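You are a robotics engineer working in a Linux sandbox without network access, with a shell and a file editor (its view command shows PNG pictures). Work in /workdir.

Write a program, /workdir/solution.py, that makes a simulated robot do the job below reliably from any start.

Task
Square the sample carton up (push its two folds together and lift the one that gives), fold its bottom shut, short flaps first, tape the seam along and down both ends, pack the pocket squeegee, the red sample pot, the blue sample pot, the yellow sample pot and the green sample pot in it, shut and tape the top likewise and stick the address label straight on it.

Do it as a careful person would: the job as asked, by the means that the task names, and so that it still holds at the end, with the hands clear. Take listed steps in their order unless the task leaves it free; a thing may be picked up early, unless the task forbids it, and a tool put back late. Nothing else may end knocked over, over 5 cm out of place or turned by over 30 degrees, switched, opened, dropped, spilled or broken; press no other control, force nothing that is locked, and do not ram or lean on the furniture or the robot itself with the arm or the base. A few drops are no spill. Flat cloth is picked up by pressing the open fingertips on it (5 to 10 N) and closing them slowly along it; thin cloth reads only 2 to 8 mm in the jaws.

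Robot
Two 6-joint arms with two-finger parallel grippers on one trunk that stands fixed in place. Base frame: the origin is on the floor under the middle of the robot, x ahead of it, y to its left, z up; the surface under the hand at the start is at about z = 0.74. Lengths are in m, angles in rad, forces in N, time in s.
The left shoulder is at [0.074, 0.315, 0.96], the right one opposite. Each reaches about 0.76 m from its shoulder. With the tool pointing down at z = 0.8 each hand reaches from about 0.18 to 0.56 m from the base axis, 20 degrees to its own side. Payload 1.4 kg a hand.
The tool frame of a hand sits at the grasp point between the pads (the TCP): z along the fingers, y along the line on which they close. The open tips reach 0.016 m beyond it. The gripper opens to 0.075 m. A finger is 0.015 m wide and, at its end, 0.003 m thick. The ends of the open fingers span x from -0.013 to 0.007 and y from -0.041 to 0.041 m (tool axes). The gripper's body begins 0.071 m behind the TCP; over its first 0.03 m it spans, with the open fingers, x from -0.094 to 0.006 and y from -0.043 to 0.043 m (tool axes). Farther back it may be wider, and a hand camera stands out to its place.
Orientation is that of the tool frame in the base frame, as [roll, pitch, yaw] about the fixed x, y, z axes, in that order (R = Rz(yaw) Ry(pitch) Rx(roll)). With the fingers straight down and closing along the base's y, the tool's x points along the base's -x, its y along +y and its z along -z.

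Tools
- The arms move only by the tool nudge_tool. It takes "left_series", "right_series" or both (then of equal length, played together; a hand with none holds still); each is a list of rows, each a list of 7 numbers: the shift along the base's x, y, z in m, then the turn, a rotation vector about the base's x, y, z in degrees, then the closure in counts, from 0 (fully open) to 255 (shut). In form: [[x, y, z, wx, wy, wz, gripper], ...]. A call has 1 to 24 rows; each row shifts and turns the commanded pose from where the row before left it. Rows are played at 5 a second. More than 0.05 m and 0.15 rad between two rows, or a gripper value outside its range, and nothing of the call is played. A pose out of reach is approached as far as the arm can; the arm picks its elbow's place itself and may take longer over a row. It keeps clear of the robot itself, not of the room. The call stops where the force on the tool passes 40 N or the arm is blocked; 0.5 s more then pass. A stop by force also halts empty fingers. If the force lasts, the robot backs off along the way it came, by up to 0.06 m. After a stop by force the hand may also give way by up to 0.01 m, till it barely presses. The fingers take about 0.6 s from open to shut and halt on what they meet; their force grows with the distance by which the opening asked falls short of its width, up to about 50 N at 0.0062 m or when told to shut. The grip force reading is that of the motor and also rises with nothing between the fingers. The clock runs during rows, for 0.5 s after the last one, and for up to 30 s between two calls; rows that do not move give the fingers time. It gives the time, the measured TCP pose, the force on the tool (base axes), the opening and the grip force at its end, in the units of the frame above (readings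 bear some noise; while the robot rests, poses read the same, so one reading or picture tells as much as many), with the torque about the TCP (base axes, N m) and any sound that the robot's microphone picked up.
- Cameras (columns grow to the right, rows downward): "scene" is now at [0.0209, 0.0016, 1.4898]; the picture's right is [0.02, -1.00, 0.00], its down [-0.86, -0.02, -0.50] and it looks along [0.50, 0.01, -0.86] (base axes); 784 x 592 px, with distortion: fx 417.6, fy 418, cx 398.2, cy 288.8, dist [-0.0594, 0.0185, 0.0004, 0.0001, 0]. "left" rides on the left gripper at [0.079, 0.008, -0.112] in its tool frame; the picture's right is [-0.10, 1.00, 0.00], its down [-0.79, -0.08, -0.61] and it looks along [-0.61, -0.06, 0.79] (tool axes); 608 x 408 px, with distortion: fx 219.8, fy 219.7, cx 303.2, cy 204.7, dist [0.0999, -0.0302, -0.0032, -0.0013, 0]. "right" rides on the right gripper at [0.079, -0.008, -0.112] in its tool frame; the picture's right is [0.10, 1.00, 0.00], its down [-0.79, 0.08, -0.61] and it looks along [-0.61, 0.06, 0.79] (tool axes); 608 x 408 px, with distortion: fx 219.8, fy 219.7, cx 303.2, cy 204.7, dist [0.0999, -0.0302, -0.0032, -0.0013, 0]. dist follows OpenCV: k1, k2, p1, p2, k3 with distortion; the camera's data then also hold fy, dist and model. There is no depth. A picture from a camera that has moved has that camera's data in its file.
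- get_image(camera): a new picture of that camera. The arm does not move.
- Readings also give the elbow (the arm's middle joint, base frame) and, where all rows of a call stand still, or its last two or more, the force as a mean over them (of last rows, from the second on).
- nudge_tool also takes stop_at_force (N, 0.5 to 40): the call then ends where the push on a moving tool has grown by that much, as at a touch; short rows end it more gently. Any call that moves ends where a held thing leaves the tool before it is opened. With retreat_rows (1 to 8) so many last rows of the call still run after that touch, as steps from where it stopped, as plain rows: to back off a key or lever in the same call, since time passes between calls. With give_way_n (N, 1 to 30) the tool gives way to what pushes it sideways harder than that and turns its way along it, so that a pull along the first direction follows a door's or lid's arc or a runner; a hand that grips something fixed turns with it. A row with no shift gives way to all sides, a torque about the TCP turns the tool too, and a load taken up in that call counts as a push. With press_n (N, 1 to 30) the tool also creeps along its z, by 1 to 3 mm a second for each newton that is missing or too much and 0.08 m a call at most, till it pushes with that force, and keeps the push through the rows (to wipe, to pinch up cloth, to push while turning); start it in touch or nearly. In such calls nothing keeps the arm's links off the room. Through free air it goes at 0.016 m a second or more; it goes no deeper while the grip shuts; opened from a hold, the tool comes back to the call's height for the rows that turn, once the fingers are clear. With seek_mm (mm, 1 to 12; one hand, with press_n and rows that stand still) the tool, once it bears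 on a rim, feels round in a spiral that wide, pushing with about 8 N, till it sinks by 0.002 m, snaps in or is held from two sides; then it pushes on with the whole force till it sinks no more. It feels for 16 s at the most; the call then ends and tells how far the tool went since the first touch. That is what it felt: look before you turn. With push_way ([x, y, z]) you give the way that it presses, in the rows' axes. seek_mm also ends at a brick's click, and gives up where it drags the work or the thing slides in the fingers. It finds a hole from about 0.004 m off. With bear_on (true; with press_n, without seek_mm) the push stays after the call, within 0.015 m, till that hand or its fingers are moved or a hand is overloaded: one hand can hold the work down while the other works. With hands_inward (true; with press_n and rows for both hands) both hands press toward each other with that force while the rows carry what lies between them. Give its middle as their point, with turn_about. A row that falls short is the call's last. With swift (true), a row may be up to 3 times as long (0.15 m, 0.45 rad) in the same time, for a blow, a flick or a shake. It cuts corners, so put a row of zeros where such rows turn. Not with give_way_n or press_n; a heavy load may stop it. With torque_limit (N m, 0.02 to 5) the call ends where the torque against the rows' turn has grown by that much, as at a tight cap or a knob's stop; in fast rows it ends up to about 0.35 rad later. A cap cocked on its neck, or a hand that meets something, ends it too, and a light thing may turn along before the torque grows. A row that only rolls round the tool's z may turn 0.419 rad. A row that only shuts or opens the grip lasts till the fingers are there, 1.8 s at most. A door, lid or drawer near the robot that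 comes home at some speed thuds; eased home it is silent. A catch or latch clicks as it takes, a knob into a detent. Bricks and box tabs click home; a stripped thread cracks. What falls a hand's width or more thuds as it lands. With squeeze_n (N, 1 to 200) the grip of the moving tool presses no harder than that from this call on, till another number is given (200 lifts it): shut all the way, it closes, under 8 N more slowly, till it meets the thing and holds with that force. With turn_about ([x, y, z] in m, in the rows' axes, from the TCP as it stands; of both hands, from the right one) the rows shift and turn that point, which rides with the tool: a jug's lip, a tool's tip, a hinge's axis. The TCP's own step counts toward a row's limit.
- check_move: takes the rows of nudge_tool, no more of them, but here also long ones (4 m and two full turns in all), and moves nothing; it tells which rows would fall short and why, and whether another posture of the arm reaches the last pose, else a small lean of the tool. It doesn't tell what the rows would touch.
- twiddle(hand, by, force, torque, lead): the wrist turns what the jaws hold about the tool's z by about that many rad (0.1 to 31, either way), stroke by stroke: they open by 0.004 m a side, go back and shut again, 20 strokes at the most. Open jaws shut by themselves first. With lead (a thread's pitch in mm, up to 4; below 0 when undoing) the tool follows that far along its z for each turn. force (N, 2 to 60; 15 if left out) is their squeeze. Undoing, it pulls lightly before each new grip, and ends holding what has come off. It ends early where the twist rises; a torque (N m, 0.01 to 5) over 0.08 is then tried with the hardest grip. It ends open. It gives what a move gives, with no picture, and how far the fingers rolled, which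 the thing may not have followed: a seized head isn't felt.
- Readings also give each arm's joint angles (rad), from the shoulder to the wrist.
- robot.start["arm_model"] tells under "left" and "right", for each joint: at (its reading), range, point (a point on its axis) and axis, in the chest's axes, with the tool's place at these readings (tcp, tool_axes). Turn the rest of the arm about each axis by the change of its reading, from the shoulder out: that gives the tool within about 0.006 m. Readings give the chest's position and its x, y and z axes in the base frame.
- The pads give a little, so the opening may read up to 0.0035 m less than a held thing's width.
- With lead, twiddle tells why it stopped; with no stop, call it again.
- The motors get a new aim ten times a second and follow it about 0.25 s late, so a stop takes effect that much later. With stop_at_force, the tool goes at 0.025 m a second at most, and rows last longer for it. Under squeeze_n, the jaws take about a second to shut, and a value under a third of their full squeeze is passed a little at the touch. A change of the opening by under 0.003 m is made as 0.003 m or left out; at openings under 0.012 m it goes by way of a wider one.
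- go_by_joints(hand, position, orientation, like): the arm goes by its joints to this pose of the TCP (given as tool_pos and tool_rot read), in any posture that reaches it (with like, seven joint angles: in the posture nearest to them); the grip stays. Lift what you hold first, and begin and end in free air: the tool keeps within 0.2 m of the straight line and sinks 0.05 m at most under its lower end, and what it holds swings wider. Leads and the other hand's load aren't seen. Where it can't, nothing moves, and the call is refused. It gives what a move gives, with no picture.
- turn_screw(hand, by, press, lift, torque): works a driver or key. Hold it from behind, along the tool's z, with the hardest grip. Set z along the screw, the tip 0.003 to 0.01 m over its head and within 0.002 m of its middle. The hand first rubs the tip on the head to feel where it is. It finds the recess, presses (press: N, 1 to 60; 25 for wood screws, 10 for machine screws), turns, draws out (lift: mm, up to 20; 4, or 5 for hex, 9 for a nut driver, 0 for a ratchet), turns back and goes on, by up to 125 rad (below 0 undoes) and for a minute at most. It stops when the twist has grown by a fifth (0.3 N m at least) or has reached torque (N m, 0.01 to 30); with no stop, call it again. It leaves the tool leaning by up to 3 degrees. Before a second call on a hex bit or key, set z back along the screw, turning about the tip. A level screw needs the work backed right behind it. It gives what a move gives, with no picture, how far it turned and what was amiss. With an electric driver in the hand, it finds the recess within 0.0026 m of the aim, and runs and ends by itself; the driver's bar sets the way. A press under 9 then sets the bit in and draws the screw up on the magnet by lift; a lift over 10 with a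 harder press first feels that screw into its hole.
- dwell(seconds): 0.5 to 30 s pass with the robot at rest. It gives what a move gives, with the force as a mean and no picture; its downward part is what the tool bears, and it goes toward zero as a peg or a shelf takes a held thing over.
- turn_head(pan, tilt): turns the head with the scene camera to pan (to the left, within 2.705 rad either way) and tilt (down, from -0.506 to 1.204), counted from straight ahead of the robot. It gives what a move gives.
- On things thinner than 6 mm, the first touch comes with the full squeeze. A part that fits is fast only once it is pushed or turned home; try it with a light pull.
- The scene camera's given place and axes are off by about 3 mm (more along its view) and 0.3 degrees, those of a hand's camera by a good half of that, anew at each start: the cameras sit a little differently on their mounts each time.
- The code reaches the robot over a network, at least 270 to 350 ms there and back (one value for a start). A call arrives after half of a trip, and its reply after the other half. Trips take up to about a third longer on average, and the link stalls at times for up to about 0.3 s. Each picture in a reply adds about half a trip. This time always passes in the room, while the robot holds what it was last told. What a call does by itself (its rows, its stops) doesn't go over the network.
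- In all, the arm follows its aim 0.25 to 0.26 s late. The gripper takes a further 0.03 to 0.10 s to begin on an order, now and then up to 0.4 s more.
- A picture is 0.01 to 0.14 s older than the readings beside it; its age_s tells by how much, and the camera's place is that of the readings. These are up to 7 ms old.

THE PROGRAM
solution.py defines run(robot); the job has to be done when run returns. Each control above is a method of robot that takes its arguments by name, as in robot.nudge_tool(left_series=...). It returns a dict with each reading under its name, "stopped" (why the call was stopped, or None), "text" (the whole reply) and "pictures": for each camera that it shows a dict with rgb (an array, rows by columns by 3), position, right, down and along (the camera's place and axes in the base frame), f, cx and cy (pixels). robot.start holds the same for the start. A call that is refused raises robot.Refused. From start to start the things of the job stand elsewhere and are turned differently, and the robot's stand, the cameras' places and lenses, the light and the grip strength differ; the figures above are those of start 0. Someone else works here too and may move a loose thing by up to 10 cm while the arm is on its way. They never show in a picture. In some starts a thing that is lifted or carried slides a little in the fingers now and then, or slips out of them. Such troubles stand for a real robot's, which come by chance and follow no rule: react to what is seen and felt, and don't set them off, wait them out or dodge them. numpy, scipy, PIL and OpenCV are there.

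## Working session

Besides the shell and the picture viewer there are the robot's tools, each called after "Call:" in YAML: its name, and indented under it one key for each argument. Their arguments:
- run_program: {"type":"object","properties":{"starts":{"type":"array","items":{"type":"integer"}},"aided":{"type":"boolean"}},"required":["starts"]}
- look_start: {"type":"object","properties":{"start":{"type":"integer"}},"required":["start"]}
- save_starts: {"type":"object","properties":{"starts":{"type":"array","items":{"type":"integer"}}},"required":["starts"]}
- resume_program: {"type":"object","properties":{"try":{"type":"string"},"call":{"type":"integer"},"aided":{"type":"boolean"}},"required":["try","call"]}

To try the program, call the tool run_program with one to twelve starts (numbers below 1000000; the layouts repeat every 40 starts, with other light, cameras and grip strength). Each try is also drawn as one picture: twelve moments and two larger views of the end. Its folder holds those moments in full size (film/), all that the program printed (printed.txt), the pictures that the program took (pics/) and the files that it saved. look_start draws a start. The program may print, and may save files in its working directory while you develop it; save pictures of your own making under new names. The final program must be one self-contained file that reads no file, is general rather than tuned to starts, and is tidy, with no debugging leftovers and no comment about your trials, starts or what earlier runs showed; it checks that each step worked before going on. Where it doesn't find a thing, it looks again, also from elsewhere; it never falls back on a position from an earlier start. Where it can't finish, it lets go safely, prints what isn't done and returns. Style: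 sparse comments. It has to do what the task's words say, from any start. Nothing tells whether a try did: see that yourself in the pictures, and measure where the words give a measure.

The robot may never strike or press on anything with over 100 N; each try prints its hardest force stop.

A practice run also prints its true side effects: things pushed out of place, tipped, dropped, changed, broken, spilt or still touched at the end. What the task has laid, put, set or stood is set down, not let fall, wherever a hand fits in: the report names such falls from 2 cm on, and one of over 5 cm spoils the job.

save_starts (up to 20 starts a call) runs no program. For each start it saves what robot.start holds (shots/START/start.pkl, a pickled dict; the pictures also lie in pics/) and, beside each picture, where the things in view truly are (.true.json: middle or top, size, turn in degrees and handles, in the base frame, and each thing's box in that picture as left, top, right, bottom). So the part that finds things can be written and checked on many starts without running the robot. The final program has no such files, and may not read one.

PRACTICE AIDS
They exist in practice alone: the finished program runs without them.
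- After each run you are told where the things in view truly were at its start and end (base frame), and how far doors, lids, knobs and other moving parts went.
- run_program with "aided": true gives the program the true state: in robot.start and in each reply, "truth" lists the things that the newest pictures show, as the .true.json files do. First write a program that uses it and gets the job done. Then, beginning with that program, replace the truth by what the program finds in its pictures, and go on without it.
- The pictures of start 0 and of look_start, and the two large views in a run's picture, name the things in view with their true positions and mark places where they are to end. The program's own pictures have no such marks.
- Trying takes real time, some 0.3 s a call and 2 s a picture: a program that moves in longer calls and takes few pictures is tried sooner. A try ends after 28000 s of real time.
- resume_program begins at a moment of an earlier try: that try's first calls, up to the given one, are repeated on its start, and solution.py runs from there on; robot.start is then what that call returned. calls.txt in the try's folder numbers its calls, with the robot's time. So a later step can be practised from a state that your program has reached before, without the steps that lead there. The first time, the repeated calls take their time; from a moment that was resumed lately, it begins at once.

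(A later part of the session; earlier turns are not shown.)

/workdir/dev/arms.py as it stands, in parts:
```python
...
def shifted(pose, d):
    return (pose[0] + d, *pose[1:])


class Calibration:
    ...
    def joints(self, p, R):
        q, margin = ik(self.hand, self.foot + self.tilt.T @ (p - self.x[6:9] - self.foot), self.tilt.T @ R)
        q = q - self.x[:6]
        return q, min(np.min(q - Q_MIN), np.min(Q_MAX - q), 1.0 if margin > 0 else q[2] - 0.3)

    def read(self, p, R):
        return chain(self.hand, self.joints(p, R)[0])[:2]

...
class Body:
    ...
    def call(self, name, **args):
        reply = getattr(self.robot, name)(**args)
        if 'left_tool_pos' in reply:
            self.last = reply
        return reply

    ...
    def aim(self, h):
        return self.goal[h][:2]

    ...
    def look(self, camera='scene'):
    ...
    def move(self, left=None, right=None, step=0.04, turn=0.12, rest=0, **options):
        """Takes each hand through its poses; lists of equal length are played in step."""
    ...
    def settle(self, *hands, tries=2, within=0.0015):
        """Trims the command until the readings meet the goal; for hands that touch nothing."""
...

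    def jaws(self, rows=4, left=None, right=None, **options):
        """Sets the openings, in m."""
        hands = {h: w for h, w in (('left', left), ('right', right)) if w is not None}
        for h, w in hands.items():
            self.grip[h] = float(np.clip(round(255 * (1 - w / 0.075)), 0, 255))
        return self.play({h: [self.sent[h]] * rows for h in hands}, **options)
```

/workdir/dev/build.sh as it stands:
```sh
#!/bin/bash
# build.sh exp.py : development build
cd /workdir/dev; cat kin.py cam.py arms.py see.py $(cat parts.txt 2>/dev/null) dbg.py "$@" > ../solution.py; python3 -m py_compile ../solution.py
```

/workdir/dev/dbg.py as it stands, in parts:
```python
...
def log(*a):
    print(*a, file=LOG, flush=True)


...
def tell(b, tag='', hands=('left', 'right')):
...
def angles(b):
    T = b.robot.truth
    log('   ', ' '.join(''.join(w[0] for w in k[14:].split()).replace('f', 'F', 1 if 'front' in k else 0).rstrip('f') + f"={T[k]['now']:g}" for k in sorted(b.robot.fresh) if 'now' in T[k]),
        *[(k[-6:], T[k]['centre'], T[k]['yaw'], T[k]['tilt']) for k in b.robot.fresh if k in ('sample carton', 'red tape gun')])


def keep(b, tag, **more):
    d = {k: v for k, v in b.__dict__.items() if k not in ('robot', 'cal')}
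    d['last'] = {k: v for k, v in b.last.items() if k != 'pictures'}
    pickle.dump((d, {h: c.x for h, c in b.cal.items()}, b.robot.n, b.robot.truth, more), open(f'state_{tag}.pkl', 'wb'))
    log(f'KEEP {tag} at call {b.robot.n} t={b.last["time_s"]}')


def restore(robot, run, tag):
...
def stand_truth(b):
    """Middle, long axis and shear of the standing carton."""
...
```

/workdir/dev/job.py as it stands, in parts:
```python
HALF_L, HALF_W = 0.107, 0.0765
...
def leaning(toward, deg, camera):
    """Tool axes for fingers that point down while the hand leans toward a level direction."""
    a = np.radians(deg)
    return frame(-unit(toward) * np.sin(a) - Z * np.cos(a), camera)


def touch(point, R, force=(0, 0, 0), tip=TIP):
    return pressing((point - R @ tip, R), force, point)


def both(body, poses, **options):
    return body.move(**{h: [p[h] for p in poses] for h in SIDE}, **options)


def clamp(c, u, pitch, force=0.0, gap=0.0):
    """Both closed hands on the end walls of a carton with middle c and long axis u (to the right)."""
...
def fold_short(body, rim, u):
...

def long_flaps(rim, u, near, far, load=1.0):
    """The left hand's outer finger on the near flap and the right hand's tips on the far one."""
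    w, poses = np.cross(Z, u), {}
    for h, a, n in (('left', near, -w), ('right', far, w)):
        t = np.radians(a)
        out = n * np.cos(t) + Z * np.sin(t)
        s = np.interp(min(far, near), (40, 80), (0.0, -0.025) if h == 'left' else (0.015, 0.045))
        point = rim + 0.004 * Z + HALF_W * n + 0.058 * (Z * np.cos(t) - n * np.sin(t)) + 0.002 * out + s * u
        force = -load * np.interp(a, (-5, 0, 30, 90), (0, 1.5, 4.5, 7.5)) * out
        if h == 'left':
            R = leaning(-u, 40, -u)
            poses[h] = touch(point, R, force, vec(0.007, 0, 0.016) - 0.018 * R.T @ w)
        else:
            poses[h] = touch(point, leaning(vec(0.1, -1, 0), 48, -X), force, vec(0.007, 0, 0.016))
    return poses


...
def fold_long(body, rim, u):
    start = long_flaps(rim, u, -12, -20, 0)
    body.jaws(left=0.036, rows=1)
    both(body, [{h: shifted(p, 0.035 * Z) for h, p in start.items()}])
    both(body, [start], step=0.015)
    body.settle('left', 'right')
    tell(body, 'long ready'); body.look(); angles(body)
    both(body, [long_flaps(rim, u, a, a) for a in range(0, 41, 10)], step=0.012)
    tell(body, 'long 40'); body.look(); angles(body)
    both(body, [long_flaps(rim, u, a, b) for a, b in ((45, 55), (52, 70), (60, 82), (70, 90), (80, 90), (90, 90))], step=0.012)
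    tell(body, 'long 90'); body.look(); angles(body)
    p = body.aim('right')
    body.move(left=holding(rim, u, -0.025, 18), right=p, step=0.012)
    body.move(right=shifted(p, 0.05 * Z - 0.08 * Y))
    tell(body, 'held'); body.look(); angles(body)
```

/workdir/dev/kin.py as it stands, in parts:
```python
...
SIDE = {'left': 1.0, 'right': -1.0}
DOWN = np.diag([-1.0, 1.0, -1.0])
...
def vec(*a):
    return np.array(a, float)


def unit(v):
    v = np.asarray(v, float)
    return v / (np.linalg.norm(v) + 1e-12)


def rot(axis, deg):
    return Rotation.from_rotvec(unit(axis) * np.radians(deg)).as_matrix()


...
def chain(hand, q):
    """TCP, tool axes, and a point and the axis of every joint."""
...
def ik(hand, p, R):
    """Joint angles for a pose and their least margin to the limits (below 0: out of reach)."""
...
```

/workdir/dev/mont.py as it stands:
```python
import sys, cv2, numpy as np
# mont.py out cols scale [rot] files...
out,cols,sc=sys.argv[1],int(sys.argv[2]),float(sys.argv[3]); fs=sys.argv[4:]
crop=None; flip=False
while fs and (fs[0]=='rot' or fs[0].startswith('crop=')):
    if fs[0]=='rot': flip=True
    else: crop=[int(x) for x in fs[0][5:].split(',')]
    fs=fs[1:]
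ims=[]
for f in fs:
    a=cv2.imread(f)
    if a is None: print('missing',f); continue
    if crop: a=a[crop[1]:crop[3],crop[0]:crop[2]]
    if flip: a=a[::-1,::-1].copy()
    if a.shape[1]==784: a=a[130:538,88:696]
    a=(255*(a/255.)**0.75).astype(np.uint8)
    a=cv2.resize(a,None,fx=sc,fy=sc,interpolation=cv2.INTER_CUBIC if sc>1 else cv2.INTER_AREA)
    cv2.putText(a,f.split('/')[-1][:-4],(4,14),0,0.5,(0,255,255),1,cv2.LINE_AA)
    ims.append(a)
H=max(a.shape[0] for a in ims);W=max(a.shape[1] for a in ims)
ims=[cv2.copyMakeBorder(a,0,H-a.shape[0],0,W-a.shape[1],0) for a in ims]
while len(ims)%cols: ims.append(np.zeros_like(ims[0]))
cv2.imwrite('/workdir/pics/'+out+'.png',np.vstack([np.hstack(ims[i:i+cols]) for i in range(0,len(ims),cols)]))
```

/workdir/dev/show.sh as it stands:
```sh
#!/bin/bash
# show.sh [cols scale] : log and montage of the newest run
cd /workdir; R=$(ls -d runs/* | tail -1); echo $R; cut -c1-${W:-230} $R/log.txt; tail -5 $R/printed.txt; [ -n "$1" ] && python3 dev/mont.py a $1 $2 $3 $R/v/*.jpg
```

```bash
cd /workdir/dev; python3 - <<'E'
s=open('job.py').read()
i=s.index('def long_flaps')
s=s[:i]+'''def long_flap(h, rim, u, a, moment=0.0):
    n, t = SIDE[h] * np.cross(Z, u), np.radians(a)
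    out = n * np.cos(t) + Z * np.sin(t)
    point = rim + 0.004 * Z + HALF_W * n + 0.058 * (Z * np.cos(t) - n * np.sin(t)) + 0.003 * out - 0.012 * SIDE[h] * u
    if h == 'left':
        R = rot(n, -28) @ leaning(n, 24, -u) if 0 else leaning(n - 1.1 * u, 42, -u)
    else:
        R = leaning(n + 0.5 * u, 48, n)
    return touch(point, R, -moment / 0.058 * out)


def holding(rim, u, s, force, height=0.0):
    return touch(rim + (0.006 + height) * Z + s * u, leaning(-u, 40, -u), -force * Z, vec(0.007, 0, 0.016))


def fold_long(body, rim, u):
    def at(a, loaded=True):
        return {h: long_flap(h, rim, u, a, loaded * np.interp(a, (-5, 0, 30, 90), (0, 0.1, 0.26, 0.42))) for h in SIDE}
    both(body, [{h: shifted(p, 0.04 * Z) for h, p in at(-22).items()}, at(-22)])
    body.settle('left', 'right')
    tell(body, 'long ready'); body.look(); angles(body)
    both(body, [at(a) for a in range(-10, 41, 10)], step=0.012)
    tell(body, 'long 40'); body.look(); angles(body)
    both(body, [at(a) for a in range(50, 81, 10)], step=0.012)
    tell(body, 'long 80'); body.look(); angles(body)
    body.call('dwell', seconds=30)
    both(body, [at(a, max(0.0, (a - 45) / 35)) for a in range(70, 19, -10)], step=0.015)
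    body.move(right=shifted(at(10, 0)['right'], 0.04 * Z + 0.1 * u), left=shifted(at(20, 0)['left'], 0.03 * Z))
    tell(body, 'free'); body.look(); angles(body)


def hold_down(body, rim, u, s):
    body.jaws(left=0.07, rows=1)
    body.move(left=holding(rim, u, s, 0, 0.08))
    body.move(left=holding(rim, u, s, 0, 0.055))
    body.settle('left')
    body.move(left=[holding(rim, u, s, 8, 0.03), holding(rim, u, s, 16, 0.012)], step=0.012)
    tell(body, 'part'); body.look(); angles(body)
    body.jaws(left=0.036)
    body.move(left=holding(rim, u, s, 18), step=0.012)
    tell(body, 'held'); body.look(); angles(body)
'''
open('job.py','w').write(s)
E
cat > k4.py <<'E'
from dv import *
exec(open('job.py').read())
for c,az in (((0.42,-0.09),-70),((0.40,-0.07),-70),((0.43,-0.05),-65),((0.44,-0.08),-65)):
    rim,u=vec(*c,0.913),rot(Z,az)@X
    for h in SIDE:
        print(c,az,h,[round(float(ik(h,*shifted(long_flap(h,rim,u,a),dz*Z)[:2])[1]),2) for a,dz in ((-22,.04),(-22,0),(0,0),(40,0),(80,0))])
    print('  hold',[round(float(ik('left',*holding(rim,u,s,0,dz)[:2])[1]),2) for s in (-0.05,0.03) for dz in (0,.08)])
E
python3 k4.py
```

```text
(0.42, -0.09) -70 left [-1.05, -0.88, -0.75, -0.45, -0.17]
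(0.42, -0.09) -70 right [0.86, 0.71, 0.79, 0.86, 0.84]
  hold [1.04, 0.72, 0.53, 0.15]
(0.4, -0.07) -70 left [-0.82, -0.64, -0.51, -0.2, 0.07]
(0.4, -0.07) -70 right [0.83, 0.67, 0.74, 0.82, 0.79]
  hold [1.08, 0.77, 0.79, 0.39]
(0.43, -0.05) -65 left [-0.83, -0.66, -0.53, -0.23, 0.05]
(0.43, -0.05) -65 right [0.94, 0.8, 0.88, 0.97, 0.96]
  hold [1.08, 0.77, 0.73, 0.34]
(0.44, -0.08) -65 left [-0.99, -0.83, -0.7, -0.41, -0.15]
(0.44, -0.08) -65 right [0.94, 0.81, 0.89, 0.98, 0.97]
  hold [1.05, 0.7, 0.49, 0.11]
```

```bash
cd /workdir/dev; cat > k5.py <<'E'
from dv import *
for side,roll in ((0,0),(0,90),(35,0),(35,90),(35,-90)):
  print('side',side,'roll',roll,'  min forward pitch; r=',np.arange(0.25,0.66,0.05))
  for z in (0.8,0.86,0.92,0.98,1.03):
    s=''
    for r in np.arange(0.25,0.66,0.05):
        ok=[t for t in range(-60,100,2) if ik('left',vec(0.06+r,0.3,z),rot(Y,-t)@rot(X,side)@DOWN@rot(Z,roll))[1]>0.1]
        s+=f' {ok[0]:4d}..{ok[-1]:3d}' if ok else '     --   '
    print(z,s)
E
python3 k5.py
```

```text
side 0 roll 0   min forward pitch; r= [0.25 0.3  0.35 0.4  0.45 0.5  0.55 0.6  0.65]
0.8   -42.. 42  -34.. 54  -24.. 66  -16.. 70   -6.. 74    6.. 80   18.. 84   30.. 90   42.. 98
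0.86   -34.. 50  -26.. 60  -18.. 74  -10.. 78   -2.. 80   10.. 84   22.. 90   32.. 94   44.. 98
0.92   -22.. 62  -16.. 68  -10.. 80   -2.. 86    4.. 88   16.. 92   26.. 96   38.. 98   48.. 98
0.98    -6.. 78   -4.. 80    2.. 90    6.. 94   12.. 96   22.. 98   32.. 98   42.. 98   54.. 98
1.03     6.. 90    8.. 92   10.. 98   14.. 98   20.. 98   30.. 98   38.. 98   48.. 98   60.. 98
side 0 roll 90   min forward pitch; r= [0.25 0.3  0.35 0.4  0.45 0.5  0.55 0.6  0.65]
0.8   -44.. 34  -36.. 46  -28.. 60  -20.. 64  -14.. 70   -4.. 74    8.. 82   20.. 88   34.. 98
0.86   -34.. 42  -28.. 50  -22.. 68  -14.. 72   -8.. 76    0.. 80   12.. 86   24.. 92   36.. 98
0.92   -22.. 54  -16.. 60  -12.. 72   -8.. 80   -2.. 82    6.. 86   16.. 92   28.. 98   40.. 98
0.98    -6.. 68   -4.. 72   -2.. 82    2.. 88    6.. 90   12.. 94   22.. 98   34.. 98   44.. 98
1.03     6.. 80    6.. 82    6.. 92   10.. 96   14.. 98   20.. 98   28.. 98   38.. 98   50.. 98
side 35 roll 0   min forward pitch; r= [0.25 0.3  0.35 0.4  0.45 0.5  0.55 0.6  0.65]
0.8   -40.. 62  -30.. 72  -22.. 74  -12.. 76   -2.. 80   12.. 84   24.. 90   38.. 96   52.. 98
0.86   -30.. 66  -22.. 78  -14.. 80   -6.. 82    2.. 84   14.. 88   28.. 94   40.. 98   54.. 98
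0.92   -16.. 74  -12.. 82   -6.. 86    0.. 88    8.. 90   20.. 94   32.. 98   44.. 98   56.. 98
0.98     0.. 84    2.. 90    6.. 94   10.. 94   16.. 96   26.. 98   38.. 98   50.. 98   62.. 98
1.03    16.. 92   14.. 98   16.. 98   18.. 98   24.. 98   34.. 98   44.. 98   56.. 98   68.. 98
side 35 roll 90   min forward pitch; r= [0.25 0.3  0.35 0.4  0.45 0.5  0.55 0.6  0.65]
0.8   -44.. 76  -36.. 72  -28.. 74  -18.. 76  -10.. 80    2.. 86   18.. 92   34.. 98   54.. 98
0.86   -34.. 80  -26.. 78  -20.. 78  -12.. 80   -4.. 84    4.. 88   20.. 94   36.. 98   52.. 98
0.92   -20.. 80  -14.. 82  -10.. 84   -4.. 86    2.. 88   10.. 94   24.. 98   38.. 98   56.. 98
0.98    -2.. 86    0.. 88    2.. 90    6.. 92   10.. 94   16.. 98   30.. 98   44.. 98   60.. 98
1.03    14.. 92   12.. 94   12.. 94   14.. 96   18.. 98   24.. 98   36.. 98   50.. 98   66.. 98
side 35 roll -90   min forward pitch; r= [0.25 0.3  0.35 0.4  0.45 0.5  0.55 0.6  0.65]
0.8   -40.. 26  -32.. 54  -26.. 64  -18.. 68  -10.. 72   -2.. 76   10.. 82   22.. 90   36.. 98
0.86   -30.. 26  -24.. 56  -18.. 70  -12.. 74   -6.. 78    2.. 82   14.. 86   26.. 92   38.. 98
0.92   -14.. 26  -12.. 64   -8.. 78   -4.. 80    2.. 84    8.. 88   18.. 92   30.. 98   42.. 98
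0.98     2.. 72    2.. 74    2.. 86    6.. 88   10.. 90   16.. 94   24.. 98   34.. 98   46.. 98
1.03    16.. 82   12.. 84   12.. 94   14.. 96   18.. 96   22.. 98   30.. 98   40.. 98   52.. 98
```

```bash
cd /workdir/dev; python3 - <<'E'
s=open('job.py').read()
i=s.index('def long_flap('); j=s.index('def holding')
s=s[:i]+'''def long_flap(h, rim, u, a, moment=0.0):
    n, t = SIDE[h] * np.cross(Z, u), np.radians(a)
    out = n * np.cos(t) + Z * np.sin(t)
    gap = np.interp(a, (0, 30), (0.009, 0.004))
    point = rim + 0.004 * Z + HALF_W * n + 0.056 * (Z * np.cos(t) - n * np.sin(t)) + gap * out - 0.015 * SIDE[h] * u
    if h == 'left':
        R = leaning(-u, 52, -u)
    else:
        R = leaning(n + 1.5 * u, 50, n + 1.5 * u)
    return touch(point, R, -moment / 0.056 * out, vec(0.005, 0, 0.016))


'''+s[j:]
s=s.replace("range(50, 81, 10)","range(50, 91, 10)").replace("(a - 45) / 35)) for a in range(70, 19, -10)","(a - 50) / 40)) for a in range(80, 19, -10)").replace("'long 80'","'long 90'")
s=s.replace("leaning(-u, 40, -u), -force","leaning(-u, 45, -u), -force")
open('job.py','w').write(s)
E
sed -i 's/(80,0))/(90,0))/' k4.py; python3 k4.py
```

```text
(0.42, -0.09) -70 left [0.41, 0.6, 0.69, 0.98, 1.11]
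(0.42, -0.09) -70 right [0.66, 0.78, 0.79, 0.79, 0.8]
  hold [1.17, 0.88, 0.75, 0.37]
(0.4, -0.07) -70 left [0.63, 0.84, 0.93, 1.06, 1.1]
(0.4, -0.07) -70 right [0.73, 0.83, 0.83, 0.84, 0.84]
  hold [1.16, 0.91, 1.0, 0.6]
(0.43, -0.05) -65 left [0.61, 0.81, 0.9, 1.08, 1.12]
(0.43, -0.05) -65 right [0.68, 0.78, 0.78, 0.79, 0.79]
  hold [1.18, 0.91, 0.95, 0.55]
(0.44, -0.08) -65 left [0.43, 0.63, 0.71, 0.98, 1.15]
(0.44, -0.08) -65 right [0.57, 0.73, 0.72, 0.75, 0.75]
  hold [1.2, 0.9, 0.7, 0.33]
```

```bash
cd /workdir/dev; cat > e17.py <<'E'


def standing(b):
    P = stand_truth(b)
    u = unit((P['right'] - P['left']) * vec(1, 1, 0))
    return vec(*(0.5 * (P['left'] + P['right']))[:2], 0.913), u


def run(robot):
    b, m = restore(robot, '027_start16', 'inv')
    rim, u = vec(0.4045, -0.08, 0.913), rot(Z, -88.7) @ X
    c = vec(0.4045, -0.08, 0.87)
    both(b, [clamp(c + 0.08 * Z, u, 25, 0, 0.05)])
    fold_short(b, rim, u)
    b.look(); angles(b)
    rim, u = standing(b); log(rim, u)
    keep(b, 'short', rim=rim, u=u)
    c = vec(*rim[:2], 0.87)
    c1, u1 = vec(0.43, -0.07, 0.87), rot(Z, -68) @ X
    both(b, [clamp(c + 0.08 * Z, u, 25, 0, 0.04), clamp(c, u, 20, 0, 0.02)]); b.settle('left', 'right')
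    both(b, [clamp(c, u, 20), clamp(c, u, 20, 6), clamp(c + 0.02 * Z, u, 20, 6), clamp(c1 + 0.02 * Z, u1, 20, 6), clamp(c1 - 0.002 * Z, u1, 20, 6), clamp(c1, u1, 20), clamp(c1, u1, 20, 0, 0.03), clamp(c1 + 0.15 * Z, u1, 35, 0, 0.03)], step=0.012, turn=0.05)
    b.look(); angles(b)
    rim, u = standing(b); log(rim, u)
    keep(b, 'turned', rim=rim, u=u)
    fold_long(b, rim, u)
    rim, u = standing(b); log(rim, u)
    keep(b, 'long', rim=rim, u=u)
    hold_down(b, rim, u, -0.02)
    keep(b, 'held', rim=rim, u=u)
E
./build.sh e17.py
```

```text
(no output)
```

Call:
resume_program:
  try: "027_start16"
  call: 123
  aided: true

```text
start 16: the program ran to its end; ended at 399 s after 39 calls; force stops 0; side effects: parcel front bottom is still touched; picture: runs/030_start16/film.png
truly, at the start (base frame, m): sample carton middle [0.407, -0.03, 0.742], turned -85.0 degrees; pocket squeegee middle [0.456, 0.258, 0.755], turned 105.0 degrees; sample carton inside top [0.363, -0.034, 0.818], turned -85.0 degrees; red sample pot middle [0.387, 0.2, 0.765], turned 90.0 degrees; blue sample pot middle [0.37, 0.285, 0.765], turned 99.0 degrees; yellow sample pot middle [0.304, 0.183, 0.765], turned 108.0 degrees; green sample pot middle [0.287, 0.268, 0.765], turned 117.0 degrees; address label middle [0.483, -0.394, 0.815], turned -91.0 degrees; sample carton front bottom flap middle [0.319, -0.038, 0.742], turned to 0.0 degrees (shut 90.0, open 0.0); sample carton left bottom flap middle [0.32, -0.007, 0.748], turned to 0.0 degrees (shut 90.0, open 0.0); sample carton back bottom flap middle [0.331, -0.187, 0.751], turned to 0.0 degrees (shut 90.0, open 0.0); goods tray middle [0.379, 0.243, 0.746], turned 102.0 degrees; sample carton left wall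 middle [0.405, 0.0, 0.748], turned to 2.0 degrees (shut 90.0, open 0.0); sample carton back wall middle [0.419, -0.18, 0.751], turned to 178.0 degrees (shut 90.0, open 0.0); sample carton left top flap middle [0.49, 0.006, 0.748], turned to 0.0 degrees (shut 90.0, open 0.0); sample carton front top flap middle [0.496, -0.023, 0.742], turned to 0.0 degrees (shut 90.0, open 0.0)
truly, at the end (base frame, m): sample carton middle [0.344, -0.124, 0.866], turned -57.0 degrees; pocket squeegee middle [0.456, 0.258, 0.755], turned 105.0 degrees; sample carton inside top [0.409, -0.082, 0.911], turned -57.0 degrees; red sample pot middle [0.387, 0.2, 0.765], turned 90.0 degrees; blue sample pot middle [0.37, 0.285, 0.765], turned 99.0 degrees; yellow sample pot middle [0.304, 0.183, 0.765], turned 108.0 degrees; green sample pot middle [0.287, 0.268, 0.765], turned 117.0 degrees; address label middle [0.483, -0.394, 0.815], turned -91.0 degrees; sample carton left bottom flap middle [0.371, -0.028, 0.912], turned to 91.5 degrees (shut 90.0, open 0.0); sample carton front bottom flap middle [0.376, -0.103, 0.917], turned to 90.4 degrees (shut 90.0, open 0.0); sample carton left wall middle [0.352, 0.005, 0.866], turned to 87.4 degrees (shut 90.0, open 0.0); sample carton back bottom flap middle [0.471, -0.049, 0.955], turned to 8.8 degrees (shut 90.0, open 0.0); sample carton right bottom flap middle [0.449, -0.141, 0.912], turned to 91.3 degrees (shut 90.0, open 0.0); sample carton back wall middle [0.476, -0.045, 0.866], turned to 92.6 degrees (shut 90.0, open 0.0); sample carton right wall middle [0.469, -0.174, 0.866], turned to 87.4 degrees (shut 90.0, open 0.0); sample carton left top flap middle [0.352, 0.004, 0.781], turned to 1.3 degrees (shut 90.0, open 0.0)
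truly, parts that move: sample carton front bottom flap turns from 90 (shut) to 0 (open) degrees: 0 at the start, 0 to 90.4 on the way, 90.4 at the end; sample carton left bottom flap turns from 90 (shut) to 0 (open) degrees: 0 at the start, 0 to 150.7 on the way, 91.5 at the end; sample carton back bottom flap turns from 90 (shut) to 0 (open) degrees: 0 at the start, 0 to 25.6 on the way, 8.8 at the end; sample carton left wall turns from 90 (shut) to 0 (open) degrees: 2 at the start, 2 to 91.5 on the way, 87.4 at the end; sample carton back wall turns from 90 (shut) to 0 (open) degrees: 178 at the start, 88.5 to 178 on the way, 92.6 at the end; sample carton left top flap turns from 90 (shut) to 0 (open) degrees: 0 at the start, 0 to 1.3 on the way, 1.3 at the end; sample carton front top flap turns from 90 (shut) to 0 (open) degrees: 0 at the start, -0.4 to 14.2 on the way, 0.2 at the end; sample carton right bottom flap turns from 90 (shut) to 0 (open) degrees: -0 at the start, -0 to 150.5 on the way, 91.3 at the end
```

```bash
cd /workdir/dev; ./show.sh 3 0.6
```

```text
runs/030_start16
#129 t=285.2 short deep | l [363.   9. 886.] lag [ -5.  10. -15.] [ 2.9  1.7 -0.8] F [-1. -6.  1.] w 0.0 | r [ 368. -167.  890.] lag [ -3.  -7. -11.] [-1.7  1.3  0.3] F [0. 4. 2.] w 0.0
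    bw=90.6 Fb=0.1 lb=150.6 lt=1.3 lw=89.4 rb=150.5 rt=-0 rw=89.4 ('carton', [0.327, -0.078, 0.866], -88.0, 90)
    bb=0 bw=90.6 Fb=0.1 lb=91.6 lw=89.4 rb=91.5 rt=-0 rw=89.4 ('carton', [0.328, -0.078, 0.866], -88.0, 90)
[ 0.4045 -0.076   0.913 ] [ 0.0234 -0.9997  0.    ]
KEEP short at call 134 t=321.3
    bb=0 bw=88.6 Fb=0.1 lb=91.5 lw=91.4 rb=91.4 rt=-0 rw=91.4 ('carton', [0.36, -0.103, 0.866], -70.0, 90)
[ 0.431  -0.0745  0.913 ] [ 0.3455 -0.9384  0.    ]
KEEP turned at call 140 t=335.1
#143 t=341.0 long ready | l [521. -15. 978.] lag [-1.  0. -1.] [-0.3 -0.   0.1] F [-4.  2. -1.] w 0.0 | r [ 333. -135.  977.] lag [-2. -1. -3.] [-0.4  0.3  0. ] F [-1.  0. -1.] w 0.0
    bb=0 bt=0.5 bw=88.6 Fb=0.1 lb=91.5 lw=91.4 rb=91.4 rw=91.4 ('carton', [0.36, -0.103, 0.866], -70.0, 90)
#145 t=344.6 long 40 | l [475. -25. 979.] lag [12. 11.  3.] [-0.1 -2.4  1.7] F [10. -1.  4.] w 0.0 | r [ 390. -115.  980.] lag [-4. -3.  3.] [-0.3 -0.3 -0.3] F [-8. -3.  1.] w 0.0
    bb=16.6 bt=-0.2 bw=92.5 Fb=29.9 Ft=1.9 lb=91.5 lw=87.5 rb=91.4 rw=87.5 ('carton', [0.372, -0.106, 0.866], -59.0, 90)
#147 t=348.0 long 90 | l [459. -30. 952.] lag [17. 14. 17.] [-0.1 -3.9  3.8] F [ 2.  3. 13.] w 0.0 | r [ 404. -109.  930.] lag [-10.  -4.  -5.] [-0.9  2.5 -0.1] F [-1.  0.  6.] w 0.0
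    bb=25.5 bw=92.4 Fb=90.4 Ft=14.2 lb=91.5 lw=87.6 rb=91.4 rw=87.6 ('carton', [0.357, -0.115, 0.864], -59.0, 89)
#151 t=383.9 free | l [ 481.  -28. 1016.] lag [-0.  2.  1.] [-0.7 -0.7  0.2] F [-7.  4. -3.] w 0.0 | r [ 394. -215. 1030.] lag [-5.  2.  2.] [-0.3  0.1  0.3] F [-4.  3. -3.] w 0.0
    bb=12.4 bt=-1.1 bw=92.6 Fb=52.8 lb=91.5 lw=87.4 rb=91.3 rt=-0 rw=87.4 ('carton', [0.341, -0.13, 0.866], -56.0, 90)
[ 0.4065 -0.0895  0.913 ] [ 0.5579 -0.8299  0.    ]
KEEP long at call 152 t=383.9
#158 t=394.4 part | l [372. -52. 928.] lag [-20.  15. -19.] [3.4 5.8 0.3] F [ 1. -0. 15.] w 70.1 | r [ 394. -215. 1030.] lag [-5.  2.  2.] [-0.3  0.1  0.2] F [-2.  1. -1.] w 0.0
    bb=7.8 bw=92.6 Fb=90.4 Ft=3.7 lb=91.5 lt=1.3 lw=87.4 rb=91.3 rw=87.4 ('carton', [0.34, -0.127, 0.866], -57.0, 90)
#161 t=398.2 held | l [363. -56. 924.] lag [-29.  11. -11.] [ 2.5  6.6 -0.8] F [-2.  0. 21.] w 36.2 | r [ 394. -215. 1030.] lag [-5.  2.  2.] [-0.3  0.1  0.3] F [-1.  1. -1.] w 0.0
    bb=8.8 bw=92.6 Fb=90.4 Ft=0.2 lb=91.5 lt=1.3 lw=87.4 rb=91.3 rw=87.4 ('carton', [0.344, -0.124, 0.866], -57.0, 90)
KEEP held at call 162 t=398.2
```

View /workdir/pics/a.png

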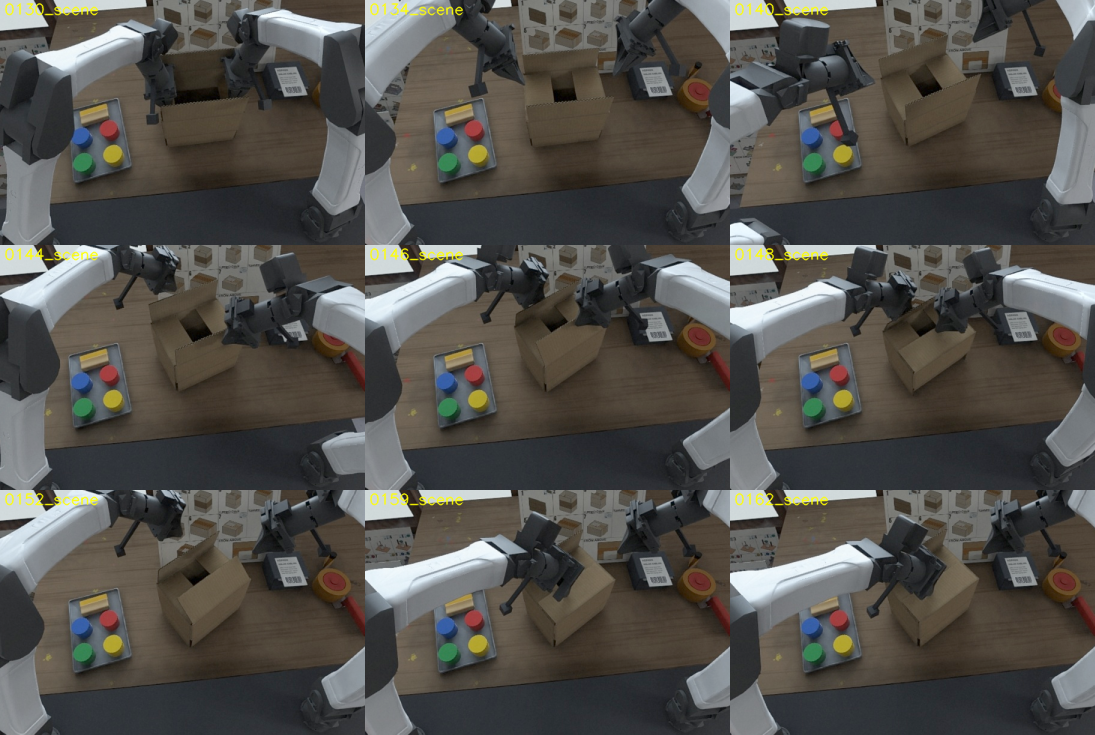

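```bash
cd /workdir/dev; python3 - <<'E'
s=open('job.py').read()
i=s.index('def long_flap('); j=s.index('def holding')
s=s[:i]+'''def long_flap(h, rim, u, a, moment=0.0):
    n, t = SIDE[h] * np.cross(Z, u), np.radians(a)
    out = n * np.cos(t) + Z * np.sin(t)
    point = rim + 0.004 * Z + HALF_W * n + 0.054 * (Z * np.cos(t) - n * np.sin(t)) + 0.003 * out - 0.004 * SIDE[h] * u
    if h == 'left':
        R, tip = leaning(0.12 * n - u, 48, -n), vec(0.006, 0, 0.016)
    else:
        R, tip = leaning(n + 0.6 * u, 48, n + 0.6 * u), vec(np.interp(a, (0, 70), (-0.01, 0.005)), 0, 0.016)
    return touch(point, R, -moment / 0.054 * out, tip)


'''+s[j:]
open('job.py','w').write(s)
s=open('e17.py').read()
i=s.index('def run')
open('e18.py','w').write(s[:i]+'''def run(robot):
    b, m = restore(robot, '030_start16', 'turned')
    rim, u = m['rim'], m['u']
    fold_long(b, rim, u)
    rim, u = standing(b); log(rim, u)
    keep(b, 'long', rim=rim, u=u)
    hold_down(b, rim, u, -0.02)
    keep(b, 'held', rim=rim, u=u)
''')
E
python3 k4.py; ./build.sh e18.py
```

```text
(0.42, -0.09) -70 left [0.11, 0.28, 0.4, 0.69, 0.97]
(0.42, -0.09) -70 right [0.84, 0.68, 0.76, 0.86, 0.84]
  hold [1.17, 0.88, 0.75, 0.37]
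(0.4, -0.07) -70 left [0.33, 0.51, 0.63, 0.93, 0.96]
(0.4, -0.07) -70 right [0.81, 0.65, 0.72, 0.82, 0.8]
  hold [1.16, 0.91, 1.0, 0.6]
(0.43, -0.05) -65 left [0.32, 0.5, 0.62, 0.9, 0.97]
(0.43, -0.05) -65 right [0.92, 0.77, 0.85, 0.97, 0.96]
  hold [1.18, 0.91, 0.95, 0.55]
(0.44, -0.08) -65 left [0.17, 0.34, 0.45, 0.72, 0.97]
(0.44, -0.08) -65 right [0.92, 0.78, 0.85, 0.97, 0.96]
  hold [1.2, 0.9, 0.7, 0.33]
```

Call:
resume_program:
  try: "030_start16"
  call: 140
  aided: true

```text
start 16: the program ran to its end; ended at 400 s after 22 calls; force stops 0; side effects: parcel back bottom is still touched; picture: runs/031_start16/film.png
truly, at the start (base frame, m): sample carton middle [0.407, -0.03, 0.742], turned -85.0 degrees; pocket squeegee middle [0.456, 0.258, 0.755], turned 105.0 degrees; sample carton inside top [0.363, -0.034, 0.818], turned -85.0 degrees; red sample pot middle [0.387, 0.2, 0.765], turned 90.0 degrees; blue sample pot middle [0.37, 0.285, 0.765], turned 99.0 degrees; yellow sample pot middle [0.304, 0.183, 0.765], turned 108.0 degrees; green sample pot middle [0.287, 0.268, 0.765], turned 117.0 degrees; address label middle [0.483, -0.394, 0.815], turned -91.0 degrees; sample carton front bottom flap middle [0.319, -0.038, 0.742], turned to 0.0 degrees (shut 90.0, open 0.0); sample carton left bottom flap middle [0.32, -0.007, 0.748], turned to 0.0 degrees (shut 90.0, open 0.0); sample carton back bottom flap middle [0.331, -0.187, 0.751], turned to 0.0 degrees (shut 90.0, open 0.0); goods tray middle [0.379, 0.243, 0.746], turned 102.0 degrees; sample carton left wall middle [0.405, 0.0, 0.748], turned to 2.0 degrees (shut 90.0, open 0.0); sample carton back wall middle [0.419, -0.18, 0.751], turned to 178.0 degrees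 (shut 90.0, open 0.0); sample carton left top flap middle [0.49, 0.006, 0.748], turned to 0.0 degrees (shut 90.0, open 0.0); sample carton front top flap middle [0.496, -0.023, 0.742], turned to 0.0 degrees (shut 90.0, open 0.0)
truly, at the end (base frame, m): sample carton middle [0.377, -0.185, 0.866], turned -34.0 degrees; pocket squeegee middle [0.456, 0.258, 0.755], turned 105.0 degrees; sample carton inside top [0.42, -0.122, 0.911], turned -34.0 degrees; red sample pot middle [0.387, 0.2, 0.765], turned 90.0 degrees; blue sample pot middle [0.37, 0.285, 0.765], turned 99.0 degrees; yellow sample pot middle [0.304, 0.183, 0.765], turned 108.0 degrees; green sample pot middle [0.287, 0.268, 0.765], turned 117.0 degrees; address label middle [0.483, -0.394, 0.815], turned -91.0 degrees; sample carton back bottom flap middle [0.465, -0.065, 0.955], turned to 7.1 degrees (shut 90.0, open 0.0); sample carton front bottom flap middle [0.377, -0.184, 0.955], turned to 1.4 degrees (shut 90.0, open 0.0); sample carton left bottom flap middle [0.365, -0.085, 0.912], turned to 91.1 degrees (shut 90.0, open 0.0); sample carton back wall middle [0.467, -0.061, 0.866], turned to 92.0 degrees (shut 90.0, open 0.0); sample carton right bottom flap middle [0.48, -0.161, 0.913], turned to 91.0 degrees (shut 90.0, open 0.0); sample carton left wall middle [0.334, -0.063, 0.866], turned to 88.0 degrees (shut 90.0, open 0.0); sample carton right wall middle [0.511, -0.183, 0.866], turned to 88.0 degrees (shut 90.0, open 0.0); sample carton back top flap middle [0.467, -0.061, 0.778], turned to 0.1 degrees (shut 90.0, open 0.0)
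truly, parts that move: sample carton front bottom flap turns from 90 (shut) to 0 (open) degrees: 0 at the start, 0 to 11.1 on the way, 1.4 at the end; sample carton left bottom flap turns from 90 (shut) to 0 (open) degrees: 0 at the start, 0 to 150.7 on the way, 91.1 at the end; sample carton back bottom flap turns from 90 (shut) to 0 (open) degrees: 0 at the start, 0 to 12.8 on the way, 7.1 at the end; sample carton left wall turns from 90 (shut) to 0 (open) degrees: 2 at the start, 2 to 91.5 on the way, 88 at the end; sample carton back wall turns from 90 (shut) to 0 (open) degrees: 178 at the start, 88.5 to 178 on the way, 92 at the end; sample carton left top flap turns from 90 (shut) to 0 (open) degrees: 0 at the start, 0 to 1.3 on the way, 1.3 at the end; sample carton front top flap turns from 90 (shut) to 0 (open) degrees: 0 at the start, -8.8 to 1.4 on the way, -1.2 at the end; sample carton right bottom flap turns from 90 (shut) to 0 (open) degrees: -0 at the start, -0 to 150.5 on the way, 91 at the end
```

```bash
cd /workdir/dev; ./show.sh 3 0.6
```

```text
runs/031_start16
#143 t=340.0 long ready | l [529. -25. 981.] lag [ 3. -2.  5.] [-0.6 -1.1  0.1] F [ 1.  1. -0.] w 0.0 | r [ 329. -127.  969.] lag [ 1.  0. -0.] [-0.3  0.2 -0.1] F [2. 0. 0.] w 0.0
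    bb=0 bw=88.6 Fb=0.1 Ft=1.4 lb=91.5 lw=91.4 rb=91.4 rw=91.4 ('carton', [0.36, -0.103, 0.866], -70.0, 90)
#145 t=343.6 long 40 | l [495. -30. 968.] lag [21. 12. -2.] [ 1.3 -3.8  3.3] F [9. 2. 3.] w 0.0 | r [ 358. -116.  944.] lag [-25. -12. -26.] [-3.2  7.3 -0.3] F [-12.  -5.  -0.] w 0.0
    bb=12.8 bw=89.3 Fb=7.7 Ft=0 lb=91.5 lw=90.7 rb=91.3 rw=90.7 ('carton', [0.377, -0.107, 0.866], -64.0, 90)
#147 t=347.0 long 90 | l [507. -15. 929.] lag [53. 35. -1.] [ 3.9 -9.1  8.8] F [10.  5.  7.] w 0.0 | r [ 365. -110.  921.] lag [-41. -17. -13.] [-3.2  9.1  0.4] F [-10.  -7.  18.] w 0.0
    bb=8.6 bw=89.5 Fb=11.1 Ft=-8.8 lb=91.5 lw=90.5 rb=91.3 rw=90.5 ('carton', [0.388, -0.102, 0.866], -64.0, 90)
#151 t=383.1 free | l [ 492.  -36. 1016.] lag [3. 0. 7.] [-0.2 -2.3  0.6] F [-6.  2. -3.] w 0.0 | r [ 390. -211. 1011.] lag [-1. -2. -4.] [ 0. -0.  0.] F [-6.  1. -2.] w 0.0
    bb=1.2 bt=1.4 bw=91.3 Fb=1.4 lb=91.1 lw=88.7 rb=91 rw=88.7 ('carton', [0.397, -0.156, 0.866], -36.0, 90)
[ 0.4445 -0.0955  0.913 ] [ 0.8028 -0.5962  0.    ]
KEEP long at call 152 t=383.1
#158 t=395.2 part | l [414. -58. 938.] lag [-9. 22. -9.] [ 6.9  1.1 -0.3] F [ 1. -1. 21.] w 70.3 | r [ 390. -211. 1011.] lag [-1. -1. -5.] [0.1 0.  0.1] F [-1.  0. -1.] w 0.0
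    bb=1.1 bt=1.1 bw=92.1 Fb=1.4 lb=91.1 lw=87.9 rb=91 rw=87.9 ('carton', [0.38, -0.181, 0.871], -34.0, 92)
#161 t=399.0 held | l [414. -60. 934.] lag [-10.  20.  -1.] [ 6.3  1.1 -0.4] F [ 1.  0. 25.] w 35.5 | r [ 390. -211. 1011.] lag [-1. -1. -5.] [0.1 0.  0.1] F [-2.  0. -2.] w 0.0
    bb=7.1 bt=0.1 bw=92 Fb=1.4 lb=91.1 lw=88 rb=91 rw=88 ('carton', [0.377, -0.185, 0.866], -34.0, 90)
KEEP held at call 162 t=399.0
```

View /workdir/pics/a.png

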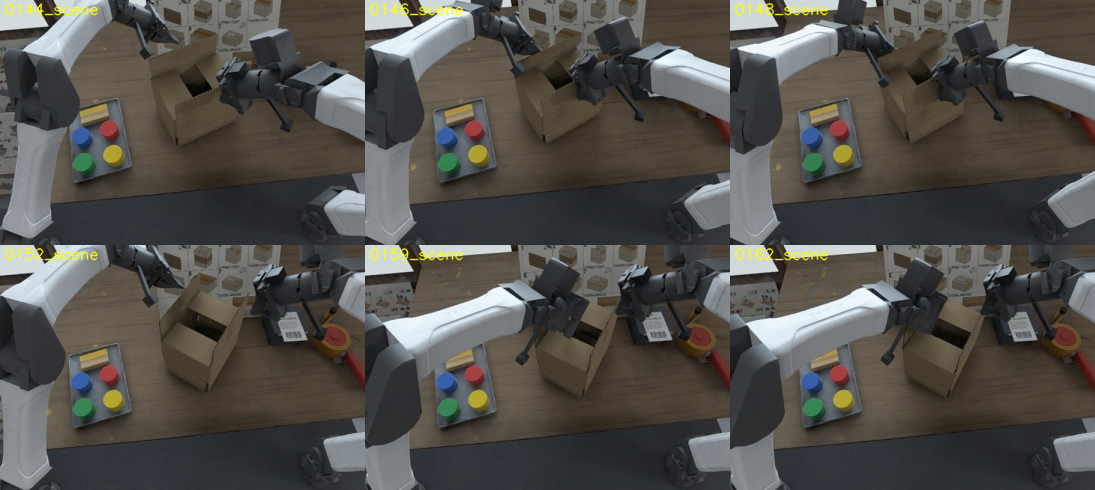

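```bash
cd /workdir/dev; python3 - <<'E'
s=open('arms.py').read()
i=s.index('    def jaws(')
s=s[:i]+'''    def correct(self, h, limit, yielding):
        """Bends the joints further by what they lag; a yielding hand may lag along its push."""
        (p, R, push), now = self.goal[h], self.pose(h)
        if yielding and np.linalg.norm(push[:3]) > 0.1:
            n = unit(push[:3])
            lever = np.cross(push[:3], push[3:]) / (push[:3] @ push[:3])
            p = p + n * (n @ (now[0] + now[1] @ R.T @ lever - p - lever))
        q = self.cal[h].joints(p, R)[0]
        trim = self.trim[h] + 0.8 * (q - self.cal[h].joints(*now)[0])
        self.trim[h] = trim * min(1.0, limit / (np.linalg.norm(self.extra(h, trim)) + 1e-9))

    def extra(self, h, trim=None):
        """The force at the TCP that a trim of the joints amounts to."""
        p, _, points, axes = chain(h, self.cal[h].joints(*self.aim(h))[0])
        weight = 1 / np.sqrt(self.STIFFNESS)
        torque = self.STIFFNESS * (self.trim[h] if trim is None else trim)
        return np.linalg.lstsq(np.cross(axes, p - points) * weight[:, None], torque * weight, rcond=None)[0]

    def follow(self, poses, limit=15, yielding=(), **options):
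        """Goes through poses (by hand) one at a time and makes up for the lag after each."""
        for pose in poses:
            if not self.move(**pose, **options):
                return False
            for h in pose:
                self.correct(h, limit, h in yielding)
        return True

    def relax(self, *hands):
        for h in hands:
            self.trim[h] = np.zeros(6)

'''+s[i:]
open('arms.py','w').write(s)
s=open('job.py').read()
i=s.index('def fold_long('); j=s.index('def hold_down')
s=s[:i]+'''def fold_long(body, rim, u):
    def at(a, loaded=True):
        return {h: long_flap(h, rim, u, a, loaded * np.interp(a, (-5, 0, 20, 90), (0, 0.15, 0.35, 0.5))) for h in SIDE}
    both(body, [{h: shifted(p, 0.04 * Z) for h, p in at(-22).items()}, at(-22)])
    body.settle('left', 'right')
    for a in (-8, 0, 5, 10, 16, 23, 30, 38, 46, 54, 62, 70, 78, 85, 88):
        body.follow([at(a)], step=0.012)
        tell(body, f'long {a} {body.extra("left").round(1)} {body.extra("right").round(1)}')
        if a in (10, 30, 54, 88):
            body.look(); angles(body)
    body.call('dwell', seconds=30)
    body.follow([at(a, max(0.0, (a - 50) / 40)) for a in range(80, 39, -10)], step=0.015)
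    body.relax('left', 'right')
    both(body, [at(20, 0)], step=0.015)
    body.move(right=shifted(at(10, 0)['right'], 0.04 * Z + 0.1 * u), left=shifted(at(20, 0)['left'], 0.04 * Z))
    tell(body, 'free'); body.look(); angles(body)


'''+s[j:]
open('job.py','w').write(s)
E
./build.sh e18.py
```

```text
(no output)
```

Call:
resume_program:
  try: "030_start16"
  call: 140
  aided: true

```text
start 16: the program ran to its end; ended at 417 s after 40 calls; force stops 0; side effects: parcel back bottom is still touched; parcel front bottom is still touched; picture: runs/032_start16/film.png
truly, at the start (base frame, m): sample carton middle [0.407, -0.03, 0.742], turned -85.0 degrees; pocket squeegee middle [0.456, 0.258, 0.755], turned 105.0 degrees; sample carton inside top [0.363, -0.034, 0.818], turned -85.0 degrees; red sample pot middle [0.387, 0.2, 0.765], turned 90.0 degrees; blue sample pot middle [0.37, 0.285, 0.765], turned 99.0 degrees; yellow sample pot middle [0.304, 0.183, 0.765], turned 108.0 degrees; green sample pot middle [0.287, 0.268, 0.765], turned 117.0 degrees; address label middle [0.483, -0.394, 0.815], turned -91.0 degrees; sample carton front bottom flap middle [0.319, -0.038, 0.742], turned to 0.0 degrees (shut 90.0, open 0.0); sample carton left bottom flap middle [0.32, -0.007, 0.748], turned to 0.0 degrees (shut 90.0, open 0.0); sample carton back bottom flap middle [0.331, -0.187, 0.751], turned to 0.0 degrees (shut 90.0, open 0.0); goods tray middle [0.379, 0.243, 0.746], turned 102.0 degrees; sample carton left wall middle [0.405, 0.0, 0.748], turned to 2.0 degrees (shut 90.0, open 0.0); sample carton back wall middle [0.419, -0.18, 0.751], turned to 178.0 degrees (shut 90.0, open 0.0); sample carton left top flap middle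 [0.49, 0.006, 0.748], turned to 0.0 degrees (shut 90.0, open 0.0); sample carton front top flap middle [0.496, -0.023, 0.742], turned to 0.0 degrees (shut 90.0, open 0.0)
truly, at the end (base frame, m): sample carton middle [0.391, -0.103, 0.866], turned -62.0 degrees; pocket squeegee middle [0.456, 0.258, 0.755], turned 105.0 degrees; sample carton inside top [0.459, -0.067, 0.911], turned -62.0 degrees; red sample pot middle [0.387, 0.2, 0.765], turned 90.0 degrees; blue sample pot middle [0.37, 0.285, 0.765], turned 99.0 degrees; yellow sample pot middle [0.304, 0.183, 0.765], turned 108.0 degrees; green sample pot middle [0.287, 0.268, 0.765], turned 117.0 degrees; address label middle [0.483, -0.394, 0.815], turned -91.0 degrees; sample carton left bottom flap middle [0.427, -0.007, 0.912], turned to 91.4 degrees (shut 90.0, open 0.0); sample carton back bottom flap middle [0.494, -0.051, 0.917], turned to 90.4 degrees (shut 90.0, open 0.0); sample carton front bottom flap middle [0.425, -0.085, 0.917], turned to 90.4 degrees (shut 90.0, open 0.0); sample carton left wall middle [0.41, 0.027, 0.866], turned to 89.3 degrees (shut 90.0, open 0.0); sample carton back wall middle [0.528, -0.033, 0.866], turned to 90.7 degrees (shut 90.0, open 0.0); sample carton right bottom flap middle [0.492, -0.129, 0.912], turned to 91.3 degrees (shut 90.0, open 0.0); sample carton right wall middle [0.509, -0.163, 0.866], turned to 89.3 degrees (shut 90.0, open 0.0); sample carton left top flap middle [0.411, 0.026, 0.781], turned to 1.3 degrees (shut 90.0, open 0.0)
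truly, parts that move: sample carton front bottom flap turns from 90 (shut) to 0 (open) degrees: 0 at the start, 0 to 90.4 on the way, 90.4 at the end; sample carton left bottom flap turns from 90 (shut) to 0 (open) degrees: 0 at the start, 0 to 91.5 on the way, 91.4 at the end; sample carton back bottom flap turns from 90 (shut) to 0 (open) degrees: 0 at the start, 0 to 90.4 on the way, 90.4 at the end; sample carton left wall turns from 90 (shut) to 0 (open) degrees: 2 at the start, 2 to 91.4 on the way, 89.3 at the end; sample carton back wall turns from 90 (shut) to 0 (open) degrees: 178 at the start, 88.6 to 178 on the way, 90.7 at the end; sample carton left top flap turns from 90 (shut) to 0 (open) degrees: 0 at the start, 0 to 1.3 on the way, 1.3 at the end; sample carton front top flap turns from 90 (shut) to 0 (open) degrees: 0 at the start, -1 to 4.6 on the way, 2.1 at the end; sample carton right bottom flap turns from 90 (shut) to 0 (open) degrees: 91.4 at the start, 91.3 to 91.4 on the way, 91.3 at the end
```

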